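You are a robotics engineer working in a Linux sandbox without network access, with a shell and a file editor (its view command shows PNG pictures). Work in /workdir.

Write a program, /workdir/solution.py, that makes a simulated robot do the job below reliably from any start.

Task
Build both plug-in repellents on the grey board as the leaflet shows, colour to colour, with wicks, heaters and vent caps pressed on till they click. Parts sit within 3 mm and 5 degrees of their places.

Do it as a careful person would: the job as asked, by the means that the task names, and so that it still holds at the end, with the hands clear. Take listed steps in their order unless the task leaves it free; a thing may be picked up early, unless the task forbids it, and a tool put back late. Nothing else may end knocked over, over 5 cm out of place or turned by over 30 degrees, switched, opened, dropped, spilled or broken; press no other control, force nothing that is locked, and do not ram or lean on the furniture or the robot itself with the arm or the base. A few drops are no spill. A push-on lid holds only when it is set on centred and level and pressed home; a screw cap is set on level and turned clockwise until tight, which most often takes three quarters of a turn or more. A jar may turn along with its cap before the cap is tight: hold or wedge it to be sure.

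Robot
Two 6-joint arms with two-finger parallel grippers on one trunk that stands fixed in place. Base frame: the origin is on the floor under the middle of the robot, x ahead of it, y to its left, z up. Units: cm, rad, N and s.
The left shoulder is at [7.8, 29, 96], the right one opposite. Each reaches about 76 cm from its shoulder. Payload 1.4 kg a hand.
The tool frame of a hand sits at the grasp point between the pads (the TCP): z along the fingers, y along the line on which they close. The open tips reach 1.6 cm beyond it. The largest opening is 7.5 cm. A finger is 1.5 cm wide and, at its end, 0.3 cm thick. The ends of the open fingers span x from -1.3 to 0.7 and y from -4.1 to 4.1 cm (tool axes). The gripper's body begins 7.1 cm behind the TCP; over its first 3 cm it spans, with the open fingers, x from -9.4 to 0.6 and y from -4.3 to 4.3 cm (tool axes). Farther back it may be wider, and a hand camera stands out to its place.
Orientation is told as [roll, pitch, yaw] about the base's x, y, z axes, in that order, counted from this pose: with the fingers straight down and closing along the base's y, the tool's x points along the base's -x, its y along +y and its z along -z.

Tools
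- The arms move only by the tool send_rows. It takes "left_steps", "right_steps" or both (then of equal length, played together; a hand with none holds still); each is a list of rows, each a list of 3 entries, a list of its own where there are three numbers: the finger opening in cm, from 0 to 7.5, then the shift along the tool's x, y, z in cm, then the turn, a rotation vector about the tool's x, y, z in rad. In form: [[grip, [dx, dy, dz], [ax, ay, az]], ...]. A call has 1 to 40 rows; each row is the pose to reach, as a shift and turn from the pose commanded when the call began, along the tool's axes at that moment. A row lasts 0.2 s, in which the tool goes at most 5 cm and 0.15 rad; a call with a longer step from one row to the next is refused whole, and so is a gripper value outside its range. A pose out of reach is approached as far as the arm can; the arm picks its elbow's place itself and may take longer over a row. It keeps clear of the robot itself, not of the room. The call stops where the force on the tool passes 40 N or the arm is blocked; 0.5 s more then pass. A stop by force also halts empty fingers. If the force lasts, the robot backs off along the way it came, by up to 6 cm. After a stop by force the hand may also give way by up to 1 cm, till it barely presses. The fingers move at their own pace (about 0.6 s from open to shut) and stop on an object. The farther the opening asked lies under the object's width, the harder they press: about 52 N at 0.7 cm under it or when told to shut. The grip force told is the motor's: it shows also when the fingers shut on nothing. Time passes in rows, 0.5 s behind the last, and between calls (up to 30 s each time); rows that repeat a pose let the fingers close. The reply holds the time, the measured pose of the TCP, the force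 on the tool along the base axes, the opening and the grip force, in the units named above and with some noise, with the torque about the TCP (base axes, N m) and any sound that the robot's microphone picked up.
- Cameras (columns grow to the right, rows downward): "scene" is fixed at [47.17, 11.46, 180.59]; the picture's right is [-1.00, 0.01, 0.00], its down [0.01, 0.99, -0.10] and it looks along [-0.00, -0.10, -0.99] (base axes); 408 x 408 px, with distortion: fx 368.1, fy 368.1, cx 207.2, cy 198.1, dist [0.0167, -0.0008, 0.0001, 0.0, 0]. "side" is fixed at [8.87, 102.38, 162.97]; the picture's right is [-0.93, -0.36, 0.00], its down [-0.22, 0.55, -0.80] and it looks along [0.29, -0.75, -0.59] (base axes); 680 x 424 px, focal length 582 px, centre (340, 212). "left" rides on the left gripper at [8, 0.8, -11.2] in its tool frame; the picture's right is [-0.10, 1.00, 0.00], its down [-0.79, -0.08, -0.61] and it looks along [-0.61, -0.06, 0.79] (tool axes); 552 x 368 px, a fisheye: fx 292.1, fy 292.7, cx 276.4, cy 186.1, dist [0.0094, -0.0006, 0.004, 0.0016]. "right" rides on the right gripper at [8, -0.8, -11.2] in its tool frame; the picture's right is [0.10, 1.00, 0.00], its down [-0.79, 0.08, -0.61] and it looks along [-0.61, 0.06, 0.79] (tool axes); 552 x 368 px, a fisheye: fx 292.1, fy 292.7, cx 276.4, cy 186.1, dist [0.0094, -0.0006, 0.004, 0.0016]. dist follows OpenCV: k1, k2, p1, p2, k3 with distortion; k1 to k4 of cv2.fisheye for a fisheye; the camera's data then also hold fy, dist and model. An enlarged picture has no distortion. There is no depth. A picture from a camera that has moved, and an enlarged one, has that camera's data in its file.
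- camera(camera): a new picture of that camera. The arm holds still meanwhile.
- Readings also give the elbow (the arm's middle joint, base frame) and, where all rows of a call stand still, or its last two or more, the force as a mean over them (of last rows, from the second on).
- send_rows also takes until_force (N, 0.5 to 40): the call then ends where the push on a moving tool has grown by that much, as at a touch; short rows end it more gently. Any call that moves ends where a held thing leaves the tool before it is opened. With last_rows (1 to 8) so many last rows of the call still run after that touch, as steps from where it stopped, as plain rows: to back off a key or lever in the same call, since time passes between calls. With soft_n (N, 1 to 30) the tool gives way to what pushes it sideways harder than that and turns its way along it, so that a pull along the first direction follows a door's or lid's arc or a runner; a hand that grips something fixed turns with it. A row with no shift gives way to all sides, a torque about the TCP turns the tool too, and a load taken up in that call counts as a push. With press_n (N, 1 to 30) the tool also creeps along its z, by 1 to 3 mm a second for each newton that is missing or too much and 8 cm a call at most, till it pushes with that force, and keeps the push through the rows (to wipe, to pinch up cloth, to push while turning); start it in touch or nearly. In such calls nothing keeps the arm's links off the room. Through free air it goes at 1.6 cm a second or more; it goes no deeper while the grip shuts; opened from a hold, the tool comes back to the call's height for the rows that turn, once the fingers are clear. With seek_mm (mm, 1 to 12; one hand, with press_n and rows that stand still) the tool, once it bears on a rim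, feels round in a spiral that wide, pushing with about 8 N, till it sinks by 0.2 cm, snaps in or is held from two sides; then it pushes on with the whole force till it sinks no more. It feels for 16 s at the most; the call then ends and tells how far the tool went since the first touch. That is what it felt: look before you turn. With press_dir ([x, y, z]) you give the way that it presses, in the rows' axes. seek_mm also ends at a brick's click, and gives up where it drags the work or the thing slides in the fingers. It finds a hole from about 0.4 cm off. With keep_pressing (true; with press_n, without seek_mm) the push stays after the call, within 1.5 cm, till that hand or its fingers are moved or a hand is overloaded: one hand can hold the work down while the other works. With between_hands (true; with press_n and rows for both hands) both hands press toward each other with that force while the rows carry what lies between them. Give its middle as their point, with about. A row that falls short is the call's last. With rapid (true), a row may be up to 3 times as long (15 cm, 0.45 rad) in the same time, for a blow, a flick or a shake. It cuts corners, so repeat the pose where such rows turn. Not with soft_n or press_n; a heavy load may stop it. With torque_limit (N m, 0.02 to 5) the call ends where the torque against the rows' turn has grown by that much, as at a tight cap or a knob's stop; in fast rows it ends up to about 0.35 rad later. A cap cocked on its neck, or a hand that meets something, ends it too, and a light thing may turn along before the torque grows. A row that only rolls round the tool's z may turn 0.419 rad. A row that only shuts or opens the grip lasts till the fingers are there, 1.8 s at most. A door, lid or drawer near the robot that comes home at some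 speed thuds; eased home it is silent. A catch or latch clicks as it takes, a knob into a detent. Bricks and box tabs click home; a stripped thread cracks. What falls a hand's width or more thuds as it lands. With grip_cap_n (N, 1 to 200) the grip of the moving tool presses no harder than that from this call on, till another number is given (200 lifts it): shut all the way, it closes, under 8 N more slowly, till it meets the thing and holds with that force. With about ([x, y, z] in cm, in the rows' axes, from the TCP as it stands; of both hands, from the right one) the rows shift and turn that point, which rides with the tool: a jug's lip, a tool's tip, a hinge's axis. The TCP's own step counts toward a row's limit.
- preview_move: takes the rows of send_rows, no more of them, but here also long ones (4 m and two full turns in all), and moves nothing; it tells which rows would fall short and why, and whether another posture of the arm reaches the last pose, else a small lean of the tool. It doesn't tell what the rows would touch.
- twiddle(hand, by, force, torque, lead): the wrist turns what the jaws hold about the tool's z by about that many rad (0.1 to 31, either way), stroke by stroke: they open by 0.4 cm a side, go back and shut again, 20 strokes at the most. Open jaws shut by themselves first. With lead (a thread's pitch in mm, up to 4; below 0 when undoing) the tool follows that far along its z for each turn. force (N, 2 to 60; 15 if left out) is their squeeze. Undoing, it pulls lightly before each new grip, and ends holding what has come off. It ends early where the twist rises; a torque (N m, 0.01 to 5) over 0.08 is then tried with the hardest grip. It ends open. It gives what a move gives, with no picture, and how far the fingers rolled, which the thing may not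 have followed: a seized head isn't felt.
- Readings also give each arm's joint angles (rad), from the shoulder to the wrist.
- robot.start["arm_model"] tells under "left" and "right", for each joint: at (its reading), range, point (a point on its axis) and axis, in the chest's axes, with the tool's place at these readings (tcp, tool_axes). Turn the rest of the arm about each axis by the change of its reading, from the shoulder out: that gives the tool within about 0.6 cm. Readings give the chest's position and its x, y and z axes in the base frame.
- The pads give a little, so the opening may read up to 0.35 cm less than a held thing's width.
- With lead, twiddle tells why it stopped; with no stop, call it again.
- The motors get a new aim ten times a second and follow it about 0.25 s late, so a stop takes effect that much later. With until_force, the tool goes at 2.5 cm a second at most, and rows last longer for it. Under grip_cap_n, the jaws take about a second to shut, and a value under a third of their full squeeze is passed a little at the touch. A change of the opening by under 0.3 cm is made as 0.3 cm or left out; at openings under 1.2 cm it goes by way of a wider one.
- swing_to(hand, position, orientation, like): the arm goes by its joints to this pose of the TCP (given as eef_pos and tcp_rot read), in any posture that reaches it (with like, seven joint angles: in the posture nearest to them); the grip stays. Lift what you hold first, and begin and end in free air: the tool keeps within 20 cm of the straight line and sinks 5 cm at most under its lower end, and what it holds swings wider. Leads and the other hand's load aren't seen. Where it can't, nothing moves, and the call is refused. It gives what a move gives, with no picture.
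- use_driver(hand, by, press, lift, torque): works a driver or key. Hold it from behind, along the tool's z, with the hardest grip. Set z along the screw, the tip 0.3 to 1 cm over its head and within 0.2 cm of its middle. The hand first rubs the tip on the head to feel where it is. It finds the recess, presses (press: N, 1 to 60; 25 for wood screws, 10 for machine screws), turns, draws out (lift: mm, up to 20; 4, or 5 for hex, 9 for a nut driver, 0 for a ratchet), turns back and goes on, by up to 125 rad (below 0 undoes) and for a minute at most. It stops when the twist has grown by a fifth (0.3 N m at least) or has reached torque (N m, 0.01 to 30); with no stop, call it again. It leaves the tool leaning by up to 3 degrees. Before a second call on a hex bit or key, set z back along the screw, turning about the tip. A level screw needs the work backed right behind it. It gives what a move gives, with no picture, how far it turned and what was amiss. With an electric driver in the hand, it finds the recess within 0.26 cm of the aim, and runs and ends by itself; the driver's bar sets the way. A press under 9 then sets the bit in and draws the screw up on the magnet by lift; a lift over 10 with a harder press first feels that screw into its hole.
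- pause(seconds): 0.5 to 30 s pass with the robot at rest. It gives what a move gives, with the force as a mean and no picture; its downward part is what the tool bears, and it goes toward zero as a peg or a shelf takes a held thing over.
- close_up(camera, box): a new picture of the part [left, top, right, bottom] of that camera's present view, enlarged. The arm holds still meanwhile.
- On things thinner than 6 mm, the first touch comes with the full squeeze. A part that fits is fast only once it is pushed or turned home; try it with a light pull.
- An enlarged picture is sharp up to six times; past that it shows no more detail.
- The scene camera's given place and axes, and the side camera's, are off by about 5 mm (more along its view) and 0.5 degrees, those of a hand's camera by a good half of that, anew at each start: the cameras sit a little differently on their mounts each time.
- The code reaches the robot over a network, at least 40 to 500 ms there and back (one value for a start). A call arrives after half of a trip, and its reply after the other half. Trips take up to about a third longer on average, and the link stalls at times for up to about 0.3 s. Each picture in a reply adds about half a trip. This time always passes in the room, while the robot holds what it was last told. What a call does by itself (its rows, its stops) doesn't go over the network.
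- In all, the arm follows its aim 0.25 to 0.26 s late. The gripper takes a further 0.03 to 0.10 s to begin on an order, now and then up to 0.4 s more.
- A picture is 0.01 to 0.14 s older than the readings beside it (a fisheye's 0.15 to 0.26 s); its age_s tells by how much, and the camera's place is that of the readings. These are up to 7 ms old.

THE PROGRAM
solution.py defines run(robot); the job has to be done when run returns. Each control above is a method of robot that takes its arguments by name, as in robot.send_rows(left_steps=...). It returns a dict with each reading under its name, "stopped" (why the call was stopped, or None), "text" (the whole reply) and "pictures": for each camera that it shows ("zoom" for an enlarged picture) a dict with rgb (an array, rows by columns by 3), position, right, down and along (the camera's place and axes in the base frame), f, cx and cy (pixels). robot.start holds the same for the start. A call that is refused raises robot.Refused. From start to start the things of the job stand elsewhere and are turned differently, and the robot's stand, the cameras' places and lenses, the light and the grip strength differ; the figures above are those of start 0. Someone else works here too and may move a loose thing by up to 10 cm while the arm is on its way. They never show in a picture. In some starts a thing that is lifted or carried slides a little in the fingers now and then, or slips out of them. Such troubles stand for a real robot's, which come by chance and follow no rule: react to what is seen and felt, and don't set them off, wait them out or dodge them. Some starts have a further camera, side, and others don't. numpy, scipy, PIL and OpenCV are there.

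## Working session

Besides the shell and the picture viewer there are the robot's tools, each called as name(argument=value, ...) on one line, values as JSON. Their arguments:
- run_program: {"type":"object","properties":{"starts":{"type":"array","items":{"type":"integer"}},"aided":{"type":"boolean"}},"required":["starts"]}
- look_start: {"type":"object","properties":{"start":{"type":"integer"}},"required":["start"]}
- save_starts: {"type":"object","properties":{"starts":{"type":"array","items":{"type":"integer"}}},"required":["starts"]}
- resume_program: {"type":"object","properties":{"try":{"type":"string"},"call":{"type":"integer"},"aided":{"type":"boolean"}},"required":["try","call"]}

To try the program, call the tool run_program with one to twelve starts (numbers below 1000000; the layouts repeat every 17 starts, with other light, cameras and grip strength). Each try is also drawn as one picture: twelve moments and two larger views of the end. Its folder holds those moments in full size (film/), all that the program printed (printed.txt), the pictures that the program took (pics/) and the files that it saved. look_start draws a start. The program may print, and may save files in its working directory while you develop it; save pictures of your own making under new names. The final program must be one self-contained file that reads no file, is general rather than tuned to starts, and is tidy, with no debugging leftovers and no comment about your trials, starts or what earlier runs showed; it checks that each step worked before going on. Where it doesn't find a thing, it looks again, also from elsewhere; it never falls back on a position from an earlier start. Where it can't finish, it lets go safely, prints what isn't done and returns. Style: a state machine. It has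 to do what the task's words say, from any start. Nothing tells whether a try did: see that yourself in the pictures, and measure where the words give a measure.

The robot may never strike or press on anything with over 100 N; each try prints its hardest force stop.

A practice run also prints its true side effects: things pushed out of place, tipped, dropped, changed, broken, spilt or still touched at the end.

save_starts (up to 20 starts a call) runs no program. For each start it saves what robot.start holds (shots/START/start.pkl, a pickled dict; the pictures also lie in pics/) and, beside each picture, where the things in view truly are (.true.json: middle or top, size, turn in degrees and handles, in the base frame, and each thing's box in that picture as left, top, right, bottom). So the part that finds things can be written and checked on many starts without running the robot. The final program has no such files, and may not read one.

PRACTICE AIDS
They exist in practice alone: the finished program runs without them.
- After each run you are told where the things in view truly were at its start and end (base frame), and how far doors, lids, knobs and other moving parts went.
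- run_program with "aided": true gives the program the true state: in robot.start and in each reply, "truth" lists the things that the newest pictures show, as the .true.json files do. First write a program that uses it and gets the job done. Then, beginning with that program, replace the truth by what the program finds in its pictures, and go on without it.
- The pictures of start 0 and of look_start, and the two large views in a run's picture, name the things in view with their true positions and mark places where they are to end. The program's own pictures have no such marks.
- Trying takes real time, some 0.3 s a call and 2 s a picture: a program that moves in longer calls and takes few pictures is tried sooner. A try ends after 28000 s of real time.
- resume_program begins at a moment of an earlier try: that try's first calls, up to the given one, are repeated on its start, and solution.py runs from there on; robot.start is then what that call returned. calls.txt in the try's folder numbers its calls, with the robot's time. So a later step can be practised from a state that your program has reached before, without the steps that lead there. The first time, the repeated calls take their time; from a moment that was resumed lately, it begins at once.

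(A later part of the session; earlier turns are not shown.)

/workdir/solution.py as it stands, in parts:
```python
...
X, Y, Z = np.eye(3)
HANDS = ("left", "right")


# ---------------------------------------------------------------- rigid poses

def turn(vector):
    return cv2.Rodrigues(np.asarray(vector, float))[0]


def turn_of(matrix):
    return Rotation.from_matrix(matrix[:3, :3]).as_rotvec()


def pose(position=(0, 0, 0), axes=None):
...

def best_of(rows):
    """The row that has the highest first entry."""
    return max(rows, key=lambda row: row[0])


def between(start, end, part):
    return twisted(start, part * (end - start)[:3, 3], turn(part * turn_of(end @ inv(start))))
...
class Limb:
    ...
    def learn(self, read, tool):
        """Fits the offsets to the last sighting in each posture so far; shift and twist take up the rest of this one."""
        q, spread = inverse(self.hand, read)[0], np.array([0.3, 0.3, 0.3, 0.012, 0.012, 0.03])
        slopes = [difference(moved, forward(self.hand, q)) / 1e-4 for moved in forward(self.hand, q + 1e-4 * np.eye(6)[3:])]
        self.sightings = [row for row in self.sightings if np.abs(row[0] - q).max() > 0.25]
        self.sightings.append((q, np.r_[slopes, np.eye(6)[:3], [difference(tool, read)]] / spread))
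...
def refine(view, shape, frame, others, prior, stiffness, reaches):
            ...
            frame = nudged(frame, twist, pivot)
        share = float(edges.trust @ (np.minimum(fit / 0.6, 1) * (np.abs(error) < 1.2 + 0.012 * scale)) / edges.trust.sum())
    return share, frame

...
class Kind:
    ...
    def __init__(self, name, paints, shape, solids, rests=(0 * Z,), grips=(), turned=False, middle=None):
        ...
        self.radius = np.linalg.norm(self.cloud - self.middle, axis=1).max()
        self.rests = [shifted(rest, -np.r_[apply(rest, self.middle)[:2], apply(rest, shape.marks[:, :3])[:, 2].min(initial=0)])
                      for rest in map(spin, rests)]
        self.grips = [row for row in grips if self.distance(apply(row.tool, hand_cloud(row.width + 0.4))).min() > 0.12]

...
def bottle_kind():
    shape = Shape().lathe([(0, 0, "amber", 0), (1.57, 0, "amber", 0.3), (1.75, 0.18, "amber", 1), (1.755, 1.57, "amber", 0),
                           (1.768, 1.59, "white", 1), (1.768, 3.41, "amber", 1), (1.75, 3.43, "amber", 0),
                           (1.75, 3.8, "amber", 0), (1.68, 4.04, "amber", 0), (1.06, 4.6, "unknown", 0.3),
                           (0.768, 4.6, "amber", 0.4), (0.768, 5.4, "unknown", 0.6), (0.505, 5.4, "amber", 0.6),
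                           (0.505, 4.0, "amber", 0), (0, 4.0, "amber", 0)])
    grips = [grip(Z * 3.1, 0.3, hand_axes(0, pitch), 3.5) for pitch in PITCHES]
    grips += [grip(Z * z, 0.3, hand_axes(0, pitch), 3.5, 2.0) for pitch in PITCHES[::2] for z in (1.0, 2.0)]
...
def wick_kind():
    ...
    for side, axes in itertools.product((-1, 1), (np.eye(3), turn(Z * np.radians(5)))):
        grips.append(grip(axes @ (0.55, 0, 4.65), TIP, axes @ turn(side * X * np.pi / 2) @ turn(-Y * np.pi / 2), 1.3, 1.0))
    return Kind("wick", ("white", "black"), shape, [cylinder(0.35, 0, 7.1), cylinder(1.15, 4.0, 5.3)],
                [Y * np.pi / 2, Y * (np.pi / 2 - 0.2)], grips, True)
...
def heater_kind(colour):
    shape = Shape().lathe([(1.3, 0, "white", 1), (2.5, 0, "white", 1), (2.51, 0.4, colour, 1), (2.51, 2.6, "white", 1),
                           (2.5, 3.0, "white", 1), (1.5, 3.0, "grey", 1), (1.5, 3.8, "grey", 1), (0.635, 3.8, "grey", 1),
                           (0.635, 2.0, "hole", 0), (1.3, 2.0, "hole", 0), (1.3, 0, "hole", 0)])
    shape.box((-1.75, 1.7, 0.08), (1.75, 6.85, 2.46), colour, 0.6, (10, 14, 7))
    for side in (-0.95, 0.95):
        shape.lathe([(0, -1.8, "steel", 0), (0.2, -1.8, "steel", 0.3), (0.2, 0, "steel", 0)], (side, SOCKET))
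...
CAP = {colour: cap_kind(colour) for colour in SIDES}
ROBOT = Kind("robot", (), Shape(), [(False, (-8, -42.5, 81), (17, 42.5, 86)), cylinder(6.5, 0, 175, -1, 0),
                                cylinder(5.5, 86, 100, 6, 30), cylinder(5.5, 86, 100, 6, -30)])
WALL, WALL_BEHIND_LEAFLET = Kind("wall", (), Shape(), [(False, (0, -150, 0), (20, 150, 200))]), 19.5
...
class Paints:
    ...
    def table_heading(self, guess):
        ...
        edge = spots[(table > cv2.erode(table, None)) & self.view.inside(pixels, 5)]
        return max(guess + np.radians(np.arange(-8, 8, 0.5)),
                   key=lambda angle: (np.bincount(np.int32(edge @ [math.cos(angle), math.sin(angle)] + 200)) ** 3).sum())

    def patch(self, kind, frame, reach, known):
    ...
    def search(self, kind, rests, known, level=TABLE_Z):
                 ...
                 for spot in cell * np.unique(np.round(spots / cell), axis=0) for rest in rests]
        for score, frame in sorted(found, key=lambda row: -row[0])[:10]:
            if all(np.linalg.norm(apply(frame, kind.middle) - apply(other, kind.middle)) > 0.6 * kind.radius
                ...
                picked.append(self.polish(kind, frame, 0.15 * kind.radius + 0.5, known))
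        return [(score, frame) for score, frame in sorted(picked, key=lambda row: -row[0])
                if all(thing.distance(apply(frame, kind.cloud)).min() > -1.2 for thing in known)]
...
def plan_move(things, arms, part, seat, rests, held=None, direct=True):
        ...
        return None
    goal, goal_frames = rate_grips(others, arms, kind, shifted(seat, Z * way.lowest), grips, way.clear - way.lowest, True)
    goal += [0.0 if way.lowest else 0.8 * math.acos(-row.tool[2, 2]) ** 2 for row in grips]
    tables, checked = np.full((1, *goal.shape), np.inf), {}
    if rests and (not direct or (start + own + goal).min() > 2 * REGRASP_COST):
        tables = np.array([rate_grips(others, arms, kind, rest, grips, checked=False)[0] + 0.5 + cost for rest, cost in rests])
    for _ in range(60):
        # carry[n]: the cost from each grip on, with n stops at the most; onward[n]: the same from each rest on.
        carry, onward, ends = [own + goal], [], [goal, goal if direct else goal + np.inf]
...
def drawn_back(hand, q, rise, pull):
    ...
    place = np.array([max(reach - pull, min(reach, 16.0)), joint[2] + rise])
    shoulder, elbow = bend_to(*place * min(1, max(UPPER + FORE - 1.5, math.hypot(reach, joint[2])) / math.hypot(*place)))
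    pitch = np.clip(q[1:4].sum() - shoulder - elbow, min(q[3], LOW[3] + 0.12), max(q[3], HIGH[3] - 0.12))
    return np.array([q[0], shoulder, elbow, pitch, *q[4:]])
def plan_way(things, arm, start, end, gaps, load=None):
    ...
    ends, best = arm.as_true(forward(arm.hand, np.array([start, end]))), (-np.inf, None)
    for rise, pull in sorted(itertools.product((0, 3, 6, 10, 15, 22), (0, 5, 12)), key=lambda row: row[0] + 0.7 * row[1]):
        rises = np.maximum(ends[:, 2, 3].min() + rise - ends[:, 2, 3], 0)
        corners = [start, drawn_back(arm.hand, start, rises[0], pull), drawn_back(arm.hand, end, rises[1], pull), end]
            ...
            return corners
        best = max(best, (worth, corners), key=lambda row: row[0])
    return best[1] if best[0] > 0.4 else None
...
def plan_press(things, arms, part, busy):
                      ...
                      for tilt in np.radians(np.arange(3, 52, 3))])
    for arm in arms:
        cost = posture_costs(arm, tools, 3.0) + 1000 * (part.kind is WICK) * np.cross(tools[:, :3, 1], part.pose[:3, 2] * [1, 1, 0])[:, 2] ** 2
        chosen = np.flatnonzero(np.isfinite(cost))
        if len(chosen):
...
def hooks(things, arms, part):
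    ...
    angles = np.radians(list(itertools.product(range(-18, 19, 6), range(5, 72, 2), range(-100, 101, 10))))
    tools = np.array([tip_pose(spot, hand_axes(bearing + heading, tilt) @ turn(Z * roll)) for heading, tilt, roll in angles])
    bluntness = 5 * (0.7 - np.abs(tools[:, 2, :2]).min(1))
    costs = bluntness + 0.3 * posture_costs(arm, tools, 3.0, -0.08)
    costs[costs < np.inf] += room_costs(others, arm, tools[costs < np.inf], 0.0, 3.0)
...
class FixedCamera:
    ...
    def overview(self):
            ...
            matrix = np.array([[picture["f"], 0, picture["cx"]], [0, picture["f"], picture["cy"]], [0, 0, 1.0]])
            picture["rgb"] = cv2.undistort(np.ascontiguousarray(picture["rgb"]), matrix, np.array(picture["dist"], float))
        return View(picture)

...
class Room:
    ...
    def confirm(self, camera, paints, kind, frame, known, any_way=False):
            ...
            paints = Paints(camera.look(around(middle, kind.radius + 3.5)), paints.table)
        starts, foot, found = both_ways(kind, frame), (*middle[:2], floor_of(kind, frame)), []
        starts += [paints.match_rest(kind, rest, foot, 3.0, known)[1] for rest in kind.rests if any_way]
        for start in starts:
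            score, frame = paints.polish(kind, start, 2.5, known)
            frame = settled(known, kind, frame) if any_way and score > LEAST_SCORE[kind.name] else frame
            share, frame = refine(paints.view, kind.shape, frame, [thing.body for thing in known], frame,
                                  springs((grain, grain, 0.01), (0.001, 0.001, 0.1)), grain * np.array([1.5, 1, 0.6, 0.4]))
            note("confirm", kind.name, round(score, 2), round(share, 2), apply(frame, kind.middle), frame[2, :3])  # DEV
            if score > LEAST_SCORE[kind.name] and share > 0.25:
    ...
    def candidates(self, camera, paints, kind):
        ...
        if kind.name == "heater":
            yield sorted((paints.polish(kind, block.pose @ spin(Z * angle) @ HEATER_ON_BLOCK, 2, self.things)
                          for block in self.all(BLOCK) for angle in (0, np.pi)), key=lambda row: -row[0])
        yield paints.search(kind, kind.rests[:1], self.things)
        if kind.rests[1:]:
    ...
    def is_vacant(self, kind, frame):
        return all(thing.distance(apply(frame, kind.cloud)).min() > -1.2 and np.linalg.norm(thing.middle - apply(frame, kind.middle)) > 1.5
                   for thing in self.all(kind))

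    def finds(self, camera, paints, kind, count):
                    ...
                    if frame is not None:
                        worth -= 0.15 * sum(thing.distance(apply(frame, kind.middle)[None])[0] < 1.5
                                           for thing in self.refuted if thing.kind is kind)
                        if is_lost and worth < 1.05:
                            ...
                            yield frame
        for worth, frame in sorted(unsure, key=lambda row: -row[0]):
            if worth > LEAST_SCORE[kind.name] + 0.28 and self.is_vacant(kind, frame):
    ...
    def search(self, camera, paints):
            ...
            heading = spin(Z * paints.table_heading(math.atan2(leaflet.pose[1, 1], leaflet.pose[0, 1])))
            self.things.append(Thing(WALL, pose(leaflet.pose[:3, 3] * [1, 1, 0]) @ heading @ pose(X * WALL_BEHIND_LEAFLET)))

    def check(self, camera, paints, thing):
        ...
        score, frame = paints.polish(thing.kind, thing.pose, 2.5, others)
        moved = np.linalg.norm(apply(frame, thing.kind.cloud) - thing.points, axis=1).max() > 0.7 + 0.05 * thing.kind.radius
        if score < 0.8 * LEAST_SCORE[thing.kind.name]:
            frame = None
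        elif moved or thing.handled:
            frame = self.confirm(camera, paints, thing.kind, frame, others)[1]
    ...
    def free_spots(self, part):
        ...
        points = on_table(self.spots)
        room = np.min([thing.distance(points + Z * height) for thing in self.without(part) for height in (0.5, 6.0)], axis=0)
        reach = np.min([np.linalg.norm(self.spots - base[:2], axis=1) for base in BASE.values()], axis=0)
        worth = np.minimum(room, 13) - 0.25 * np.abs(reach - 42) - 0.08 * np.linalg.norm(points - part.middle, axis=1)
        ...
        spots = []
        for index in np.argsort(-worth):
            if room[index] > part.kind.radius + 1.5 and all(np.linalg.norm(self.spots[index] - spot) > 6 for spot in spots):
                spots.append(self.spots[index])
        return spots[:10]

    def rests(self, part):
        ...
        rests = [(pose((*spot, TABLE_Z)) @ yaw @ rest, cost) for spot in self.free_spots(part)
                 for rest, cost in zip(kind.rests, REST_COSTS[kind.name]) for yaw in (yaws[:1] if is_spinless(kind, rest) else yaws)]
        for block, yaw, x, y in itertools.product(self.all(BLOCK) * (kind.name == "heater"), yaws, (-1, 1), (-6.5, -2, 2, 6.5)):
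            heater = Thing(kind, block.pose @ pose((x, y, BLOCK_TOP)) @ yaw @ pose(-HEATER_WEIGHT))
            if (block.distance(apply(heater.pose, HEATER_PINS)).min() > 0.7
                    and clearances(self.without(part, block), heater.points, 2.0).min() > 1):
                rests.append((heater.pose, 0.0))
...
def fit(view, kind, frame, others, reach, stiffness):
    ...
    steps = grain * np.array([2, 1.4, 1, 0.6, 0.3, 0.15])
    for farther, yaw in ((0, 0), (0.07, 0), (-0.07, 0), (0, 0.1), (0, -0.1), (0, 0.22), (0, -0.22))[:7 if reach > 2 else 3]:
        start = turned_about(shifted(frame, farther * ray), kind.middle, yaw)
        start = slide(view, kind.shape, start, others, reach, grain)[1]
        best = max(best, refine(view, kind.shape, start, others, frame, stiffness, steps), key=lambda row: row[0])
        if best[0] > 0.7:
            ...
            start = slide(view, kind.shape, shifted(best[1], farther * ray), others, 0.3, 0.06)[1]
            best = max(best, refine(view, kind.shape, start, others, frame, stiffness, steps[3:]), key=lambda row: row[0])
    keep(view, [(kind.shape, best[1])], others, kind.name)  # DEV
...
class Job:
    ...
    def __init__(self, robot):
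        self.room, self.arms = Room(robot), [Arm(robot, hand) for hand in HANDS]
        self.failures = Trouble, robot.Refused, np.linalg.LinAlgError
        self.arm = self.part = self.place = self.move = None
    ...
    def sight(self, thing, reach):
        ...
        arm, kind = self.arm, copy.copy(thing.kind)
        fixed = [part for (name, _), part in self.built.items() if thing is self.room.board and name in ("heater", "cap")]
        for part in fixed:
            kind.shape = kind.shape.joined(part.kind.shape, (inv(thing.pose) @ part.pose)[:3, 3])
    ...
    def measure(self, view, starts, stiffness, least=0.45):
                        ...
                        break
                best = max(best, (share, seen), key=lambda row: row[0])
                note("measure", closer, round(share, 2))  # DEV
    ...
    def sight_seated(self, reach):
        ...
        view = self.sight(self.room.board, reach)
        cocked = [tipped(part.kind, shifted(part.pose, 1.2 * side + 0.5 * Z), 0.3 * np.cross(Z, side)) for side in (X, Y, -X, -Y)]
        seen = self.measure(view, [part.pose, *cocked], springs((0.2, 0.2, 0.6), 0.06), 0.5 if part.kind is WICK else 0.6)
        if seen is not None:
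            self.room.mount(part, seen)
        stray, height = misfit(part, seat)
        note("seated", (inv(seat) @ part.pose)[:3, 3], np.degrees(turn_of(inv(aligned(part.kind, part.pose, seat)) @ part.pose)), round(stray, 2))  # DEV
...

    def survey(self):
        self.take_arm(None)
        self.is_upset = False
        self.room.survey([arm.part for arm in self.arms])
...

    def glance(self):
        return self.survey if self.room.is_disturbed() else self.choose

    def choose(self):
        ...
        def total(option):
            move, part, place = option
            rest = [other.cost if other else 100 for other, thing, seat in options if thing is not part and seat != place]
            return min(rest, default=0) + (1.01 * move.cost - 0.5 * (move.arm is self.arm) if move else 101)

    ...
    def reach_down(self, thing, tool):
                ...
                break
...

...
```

```bash
cd /workdir && cat > e44.py <<'E'
from ed import *
s=open(B).read()
open(B,'w').write('''"""Builds two plug-in repellents on the grey board: the bottles, then the wicks, the heaters and the vent caps.

The fixed cameras find the things by their colours. A planner picks the arm, the grip and any stops for a new grip.
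Each hand's camera then guides its arm, by fitting the outlines of the things to close pictures. Job, at the end of
the file, is the state machine. Units are cm, rad and N; poses are 4 x 4 matrices.
"""

'''+s)
sub(B,'"""Fits the offsets to the last sighting in each posture so far; shift and twist take up the rest of this one."""','"""Fits the offsets to the last sighting in each posture so far; shift and twist take up what is left."""')
sub(B,'''        slopes = [difference(moved, forward(self.hand, q)) / 1e-4 for moved in forward(self.hand, q + 1e-4 * np.eye(6)[3:])]
''','''        here, nearby = forward(self.hand, q), forward(self.hand, q + 1e-4 * np.eye(6)[3:])
        slopes = [difference(moved, here) / 1e-4 for moved in nearby]
''')
sub(B,'''def best_of(rows):
    """The row that has the highest first entry."""
    return max(rows, key=lambda row: row[0])


''','')
sub(B,'''HANDS = ("left", "right")

''','''HANDS = ("left", "right")


def best_of(rows):
    """The row that has the highest first entry."""
    return max(rows, key=lambda row: row[0])


def ranked(rows):
    """The rows by their first entries, the highest first."""
    return sorted(rows, key=lambda row: -row[0])

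''')
sub(C,'''        share = float(edges.trust @ (np.minimum(fit / 0.6, 1) * (np.abs(error) < 1.2 + 0.012 * scale)) / edges.trust.sum())
''','''        share = np.average(np.minimum(fit / 0.6, 1) * (np.abs(error) < 1.2 + 0.012 * scale), weights=edges.trust)
''')
sub(D,'''        self.rests = [shifted(rest, -np.r_[apply(rest, self.middle)[:2], apply(rest, shape.marks[:, :3])[:, 2].min(initial=0)])
                      for rest in map(spin, rests)]
''','''        self.rests = []
        for rest in map(spin, rests):
            lowest = apply(rest, shape.marks[:, :3])[:, 2].min(initial=0)
            self.rests.append(shifted(rest, -np.r_[apply(rest, self.middle)[:2], lowest]))
''')
cut(D,'    shape = Shape().lathe([(0, 0, "amber", 0), (1.57','    grips = [grip(Z * 3.1','''    shape = Shape().lathe([(0, 0, "amber", 0), (1.57, 0, "amber", 0.3), (1.75, 0.18, "amber", 1),
                           (1.755, 1.57, "amber", 0), (1.768, 1.59, "white", 1), (1.768, 3.41, "amber", 1),
                           (1.75, 3.43, "amber", 0), (1.75, 3.8, "amber", 0), (1.68, 4.04, "amber", 0),
                           (1.06, 4.6, "unknown", 0.3), (0.768, 4.6, "amber", 0.4), (0.768, 5.4, "unknown", 0.6),
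                           (0.505, 5.4, "amber", 0.6), (0.505, 4.0, "amber", 0), (0, 4.0, "amber", 0)])
''')
sub(D,'''        grips.append(grip(axes @ (0.55, 0, 4.65), TIP, axes @ turn(side * X * np.pi / 2) @ turn(-Y * np.pi / 2), 1.3, 1.0))
''','''        across_collar = axes @ turn(side * X * np.pi / 2) @ turn(-Y * np.pi / 2)
        grips.append(grip(axes @ (0.55, 0, 4.65), TIP, across_collar, 1.3, 1.0))
''')
cut(D,'    shape = Shape().lathe([(1.3, 0, "white", 1)','    shape.box((-1.75','''    shape = Shape().lathe([(1.3, 0, "white", 1), (2.5, 0, "white", 1), (2.51, 0.4, colour, 1), (2.51, 2.6, "white", 1),
                           (2.5, 3.0, "white", 1), (1.5, 3.0, "grey", 1), (1.5, 3.8, "grey", 1),
                           (0.635, 3.8, "grey", 1), (0.635, 2.0, "hole", 0), (1.3, 2.0, "hole", 0),
                           (1.3, 0, "hole", 0)])
''')
sub(D,'''cylinder(6.5, 0, 175, -1, 0),
                                cylinder(5.5''','''cylinder(6.5, 0, 175, -1, 0),
                                    cylinder(5.5''')
sub(E,'''        return max(guess + np.radians(np.arange(-8, 8, 0.5)),
                   key=lambda angle: (np.bincount(np.int32(edge @ [math.cos(angle), math.sin(angle)] + 200)) ** 3).sum())
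''','''
        def straightness(angle):
            return (np.bincount(np.int32(edge @ [math.cos(angle), math.sin(angle)] + 200)) ** 3).sum()

        return max(guess + np.radians(np.arange(-8, 8, 0.5)), key=straightness)
''')
sub(E,'sorted(found, key=lambda row: -row[0])[:10]','ranked(found)[:10]')
sub(E,'sorted(picked, key=lambda row: -row[0])','ranked(picked)')
sub(P,'''    goal, goal_frames = rate_grips(others, arms, kind, shifted(seat, Z * way.lowest), grips, way.clear - way.lowest, True)
''','''    goal, goal_frames = rate_grips(others, arms, kind, shifted(seat, Z * way.lowest), grips,
                                   way.clear - way.lowest, at_seat=True)
''')
sub(P,'''        tables = np.array([rate_grips(others, arms, kind, rest, grips, checked=False)[0] + 0.5 + cost for rest, cost in rests])
''','''        tables = np.array([rate_grips(others, arms, kind, rest, grips, checked=False)[0] + 0.5 + cost
                           for rest, cost in rests])
''')
sub(P,'''    shoulder, elbow = bend_to(*place * min(1, max(UPPER + FORE - 1.5, math.hypot(reach, joint[2])) / math.hypot(*place)))
''','''    longest = max(UPPER + FORE - 1.5, math.hypot(reach, joint[2]))
    shoulder, elbow = bend_to(*place * min(1, longest / math.hypot(*place)))
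''')
sub(P,'''    for rise, pull in sorted(itertools.product((0, 3, 6, 10, 15, 22), (0, 5, 12)), key=lambda row: row[0] + 0.7 * row[1]):
''','''    detours = itertools.product((0, 3, 6, 10, 15, 22), (0, 5, 12))
    for rise, pull in sorted(detours, key=lambda row: row[0] + 0.7 * row[1]):
''')
sub(P,'best = max(best, (worth, corners), key=lambda row: row[0])','best = best_of([best, (worth, corners)])')
sub(P,'''    for arm in arms:
        cost = posture_costs(arm, tools, 3.0) + 1000 * (part.kind is WICK) * np.cross(tools[:, :3, 1], part.pose[:3, 2] * [1, 1, 0])[:, 2] ** 2
''','''    across_lean = np.cross(tools[:, :3, 1], part.pose[:3, 2] * [1, 1, 0])[:, 2] * (part.kind is WICK)
    for arm in arms:
        cost = posture_costs(arm, tools, 3.0) + 1000 * across_lean ** 2
''')
sub(P,'''    tools = np.array([tip_pose(spot, hand_axes(bearing + heading, tilt) @ turn(Z * roll)) for heading, tilt, roll in angles])
''','''    tools = np.array([tip_pose(spot, hand_axes(bearing + heading, tilt) @ turn(Z * roll))
                      for heading, tilt, roll in angles])
''')
sub(A,'''            picture["rgb"] = cv2.undistort(np.ascontiguousarray(picture["rgb"]), matrix, np.array(picture["dist"], float))
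''','''            rgb, distortion = np.ascontiguousarray(picture["rgb"]), np.array(picture["dist"], float)
            picture["rgb"] = cv2.undistort(rgb, matrix, distortion)
''')
sub(R,'''        starts, foot, found = both_ways(kind, frame), (*middle[:2], floor_of(kind, frame)), []
''','''        starts, foot, found = both_ways(kind, frame), (*middle[:2], floor_of(kind, frame)), []
        stiffness, reaches = springs((grain, grain, 0.01), (0.001, 0.001, 0.1)), grain * np.array([1.5, 1, 0.6, 0.4])
''')
sub(R,'''[thing.body for thing in known], frame,
                                  springs((grain, grain, 0.01), (0.001, 0.001, 0.1)), grain * np.array([1.5, 1, 0.6, 0.4]))
''','''[thing.body for thing in known], frame,
                                  stiffness, reaches)
''')
sub(R,'''            yield sorted((paints.polish(kind, block.pose @ spin(Z * angle) @ HEATER_ON_BLOCK, 2, self.things)
                          for block in self.all(BLOCK) for angle in (0, np.pi)), key=lambda row: -row[0])
''','''            yield ranked(paints.polish(kind, block.pose @ spin(Z * angle) @ HEATER_ON_BLOCK, 2, self.things)
                         for block in self.all(BLOCK) for angle in (0, np.pi))
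''')
sub(R,'''        return all(thing.distance(apply(frame, kind.cloud)).min() > -1.2 and np.linalg.norm(thing.middle - apply(frame, kind.middle)) > 1.5
                   for thing in self.all(kind))
''','''        new = Thing(kind, frame)
        return all(thing.distance(new.points).min() > -1.2 and np.linalg.norm(thing.middle - new.middle) > 1.5
                   for thing in self.all(kind))
''')
sub(R,'sorted(unsure, key=lambda row: -row[0])','ranked(unsure)')
sub(R,'''thing.distance(apply(frame, kind.middle)[None])[0] < 1.5
                                           for''','''thing.distance(apply(frame, kind.middle)[None])[0] < 1.5
                                            for''')
sub(R,'''            self.things.append(Thing(WALL, pose(leaflet.pose[:3, 3] * [1, 1, 0]) @ heading @ pose(X * WALL_BEHIND_LEAFLET)))
''','''            foot = pose(leaflet.pose[:3, 3] * [1, 1, 0])
            self.things.append(Thing(WALL, foot @ heading @ pose(X * WALL_BEHIND_LEAFLET)))
''')
sub(R,'''        moved = np.linalg.norm(apply(frame, thing.kind.cloud) - thing.points, axis=1).max() > 0.7 + 0.05 * thing.kind.radius
''','''        shift = np.linalg.norm(apply(frame, thing.kind.cloud) - thing.points, axis=1).max()
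''')
sub(R,'elif moved or thing.handled:','elif thing.handled or shift > 0.7 + 0.05 * thing.kind.radius:')
sub(R,'''        room = np.min([thing.distance(points + Z * height) for thing in self.without(part) for height in (0.5, 6.0)], axis=0)
''','''        room = np.min([thing.distance(points + Z * z) for thing in self.without(part) for z in (0.5, 6.0)], axis=0)
''')
sub(R,'''        for index in np.argsort(-worth):
            if room[index] > part.kind.radius + 1.5 and all(np.linalg.norm(self.spots[index] - spot) > 6 for spot in spots):
                spots.append(self.spots[index])
''','''        for index in np.argsort(-worth):
            spot = self.spots[index]
            if room[index] > part.kind.radius + 1.5 and all(np.linalg.norm(spot - other) > 6 for other in spots):
                spots.append(spot)
''')
sub(R,'''                 for rest, cost in zip(kind.rests, REST_COSTS[kind.name]) for yaw in (yaws[:1] if is_spinless(kind, rest) else yaws)]
        for block, yaw, x, y in itertools.product(self.all(BLOCK) * (kind.name == "heater"), yaws, (-1, 1), (-6.5, -2, 2, 6.5)):
''','''                 for rest, cost in zip(kind.rests, REST_COSTS[kind.name])
                 for yaw in (yaws[:1] if is_spinless(kind, rest) else yaws)]
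        blocks = self.all(BLOCK) if kind.name == "heater" else []
        for block, yaw, x, y in itertools.product(blocks, yaws, (-1, 1), (-6.5, -2, 2, 6.5)):
''')
sub(J,'''    for farther, yaw in ((0, 0), (0.07, 0), (-0.07, 0), (0, 0.1), (0, -0.1), (0, 0.22), (0, -0.22))[:7 if reach > 2 else 3]:
''','''    yaws = (0.1, -0.1, 0.22, -0.22) if reach > 2 else ()
    for farther, yaw in [(0, 0), (0.07, 0), (-0.07, 0)] + [(0, yaw) for yaw in yaws]:
''')
sub(J,'best = max(best, refine(view, kind.shape, start, others, frame, stiffness, steps), key=lambda row: row[0])','best = best_of([best, refine(view, kind.shape, start, others, frame, stiffness, steps)])')
sub(J,'best = max(best, refine(view, kind.shape, start, others, frame, stiffness, steps[3:]), key=lambda row: row[0])','best = best_of([best, refine(view, kind.shape, start, others, frame, stiffness, steps[3:])])')
sub(J,'best = max(best, (share, seen), key=lambda row: row[0])','best = best_of([best, (share, seen)])')
sub(J,'''        fixed = [part for (name, _), part in self.built.items() if thing is self.room.board and name in ("heater", "cap")]
''','''        fixed = [part for part in self.built.values() if thing.kind is BOARD and part.kind not in (BOTTLE, WICK)]
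''')
sub(J,'''        cocked = [tipped(part.kind, shifted(part.pose, 1.2 * side + 0.5 * Z), 0.3 * np.cross(Z, side)) for side in (X, Y, -X, -Y)]
        seen = self.measure(view, [part.pose, *cocked], springs((0.2, 0.2, 0.6), 0.06), 0.5 if part.kind is WICK else 0.6)
''','''        cocked = [tipped(part.kind, shifted(part.pose, 1.2 * side + 0.5 * Z), 0.3 * np.cross(Z, side))
                  for side in (X, Y, -X, -Y)]
        least = 0.5 if part.kind is WICK else 0.6
        seen = self.measure(view, [part.pose, *cocked], springs((0.2, 0.2, 0.6), 0.06), least)
''')
sub(J,'''            rest = [other.cost if other else 100 for other, thing, seat in options if thing is not part and seat != place]
''','''            rest = [other.cost if other else 100 for other, thing, seat in options
                    if thing is not part and seat != place]
''')
sub(J,'''        arm.touch(4, [shifted(arm.tool, step) for step in (*weave, *np.linspace(weave[-1], drag.shift + 1.5 * way, 20))])
''','''        draw = np.linspace(weave[-1], drag.shift + 1.5 * way, 20)
        arm.touch(4, [shifted(arm.tool, step) for step in (*weave, *draw)])
''')
sub(J,'''            stopped = arm.line(shifted(home, Z * ((arm.tool - home)[2, 3] - 0.25)), shifted(home, Z * (way.lowest or -0.2)),
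                               pace=0.45, until_force=force)
            note("lowered", bool(stopped),''','''            heights = (arm.tool - home)[2, 3] - 0.25, way.lowest or -0.2
            arm.line(*[shifted(home, Z * height) for height in heights], pace=0.45, until_force=force)
            note("lowered", bool(arm.reply["stopped"]),''')
sub(J,'stopped = arm.line(tool, pace=0.5, until_force=15)','arm.line(tool, pace=0.5, until_force=15)')
sub(J,'note("down", stopped,','note("down", arm.reply["stopped"],')
sub(J,'stopped = arm.line(shifted(tool, drag.shift), pace=0.4, until_force=20)','arm.line(shifted(tool, drag.shift), pace=0.4, until_force=20)')
sub(J,'arm.opening, stopped)  # DEV','arm.opening, arm.reply["stopped"])  # DEV')
sub(J,'''"""Sets the fingers about the wick's rod. A wick that leans has its collar on the bottle's rim: they right it."""''','''"""Sets the fingers about the wick's rod, and rights a wick that leans with its collar on the bottle's rim."""''')
# docstrings of the states
sub(J,'''    def survey(self):
        self.take_arm(None)''','''    def survey(self):
        """Parks the arms and finds the things with the fixed cameras."""
        self.take_arm(None)''')
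sub(J,'''    def glance(self):
''','''    def glance(self):
        """Checks between steps that nothing has been moved."""
''')
sub(J,'''    def fetch(self):
''','''    def fetch(self):
        """Looks at the part from just above, grips it and lifts it."""
''')
sub(J,'''    def carry(self):
''','''    def carry(self):
        """Takes the part to over its seat, or over the rest where it waits for a new grip."""
''')
sub(J,'''    def set_down(self):
''','''    def set_down(self):
        """Lowers the part till it bears on its rest, and lets go."""
''')
sub(J,'''    def insert(self):
''','''    def insert(self):
        """Lowers the part into its seat, feeling for the way in if it catches, and lets go once it is engaged."""
''')
sub(J,'''    def press(self):
''','''    def press(self):
        """Presses the part home with the finger ends, till it clicks."""
''')
sub(J,'''    def verify(self):
''','''    def verify(self):
        """Counts the step as done if the part is seen on its seat and, unless it is a bottle, has clicked."""
''')
sub(J,'''    def finish(self):
''','''    def finish(self):
        """Takes the hands clear and tells how far the job has got."""
''')
sub(J,'self.failures = Trouble, robot.Refused, np.linalg.LinAlgError','self.failures = Trouble, robot.Refused, np.linalg.LinAlgError')
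E
python3 e44.py && ./build.sh final && python3 lint.py solution.py; ./build.sh; cat p1.py | head -40; ls runs | tail -12
```

```text
unused def __len__
attrs never read set()
undefined set()
long lines 0 of 2154
from lay import *
ARMS=[Limb(h) for h in HANDS]
def polar(hand, tool):
    x, y, _ = tool[:3, 3] - BASE[hand]
    bank, pitch, heading = Rotation.from_matrix(tool[:3, :3] @ np.diag([-1.0, 1.0, -1.0])).as_euler("xyz")
    bearing = math.atan2(y, x)
    return np.array([bearing, math.hypot(x, y), tool[2, 3], math.remainder(heading - bearing, 2 * np.pi), -pitch, bank])
def desc(arm,T):
    p=polar(arm.hand,T); q,m=arm.joints(T); return f"r{p[1]:.0f} h{np.degrees(p[3]):.0f} t{np.degrees(p[4]):.0f} b{np.degrees(p[5]):.0f} m{m:.2f}"
if __name__=='__main__':
  only=os.environ.get('ONLY')
  for s in [int(a) for a in sys.argv[1:]]:
    room=layout(s); board=room.all(BOARD)[0]; print('layout',s)
    for name,kinds in STEPS.items():
        done=[]
        for n in range(2):
            seats={c:board.pose@pose((SIDES[c],RING_Y,SEATS[name].height)) for c in SIDES if c not in done}
            opts=[(plan_move(room.things,ARMS,p,seats[c],room.rests(p)),p,c) for c in seats for p in room.all(kinds[c]) if p not in done]
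            opts=[(m.cost if m else 1e3,m,p,c) for m,p,c in opts]
            _,m,part,colour=min(opts,key=lambda o:1.01*o[0]+min([k for k,_,p,c in opts if p is not o[2] and c!=o[3]],default=0))
            done+=[part,colour]; seat=seats[colour]
            line=f'  {name} {colour[0]}:'; cost=m.cost if m else 99
            for k in range(4):
                t0=time.time(); m=plan_move(room.things,ARMS,part,seat,room.rests(part))
                if m is None or m.awkwardness>8 and k==0:
                    line+=f' NONE r{min(np.linalg.norm((part.middle-b)[:2]) for b in BASE.values()):.0f}'; cost=99
                    d=plan_drag(room.things,ARMS,part,room.overhang)
                    if d is None and m is None: break
                    if d is None or m and d.cost>m.awkwardness: continue
                    line+=f' drag c{d.cost:.1f} {d.moved[0].kind.name} {desc(d.arm,d.tool)} q{d.arm.joints(d.tool)[0].round(2)} {d.shift.round(1)} {time.time()-t0:.0f}s'
                    for t in d.moved: t.pose=shifted(t.pose,d.shift)
                    continue
                a,b=m.start@m.grip.tool,m.goal@m.grip.tool
                w=plan_way([t for t in room.things if t is not part],m.arm,m.arm.joints(shifted(a,Z*HOVER))[0],m.arm.joints(shifted(b,Z*(SEATS[name].clear if m.seated else HOVER)))[0],(m.grip.width,)*2,apply(inv(m.grip.tool),part.kind.cloud))
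                line+=f' [{m.arm.hand[0]} c{m.cost:.1f} w{m.grip.width} {desc(m.arm,a)} > {desc(m.arm,b)} way {"NONE" if w is None else len(way_through(m.arm.hand,w))}]'
                if w is None: cost=99
                part.pose=m.goal
                if m.seated: break
            part.pose=seat
            if name!='bottle':
028_start194
028_start196
028_start198
028_start201
033_start1017
033_start1018
033_start1021
033_start1061
033_start1070
033_start193
033_start213
033_start215
```

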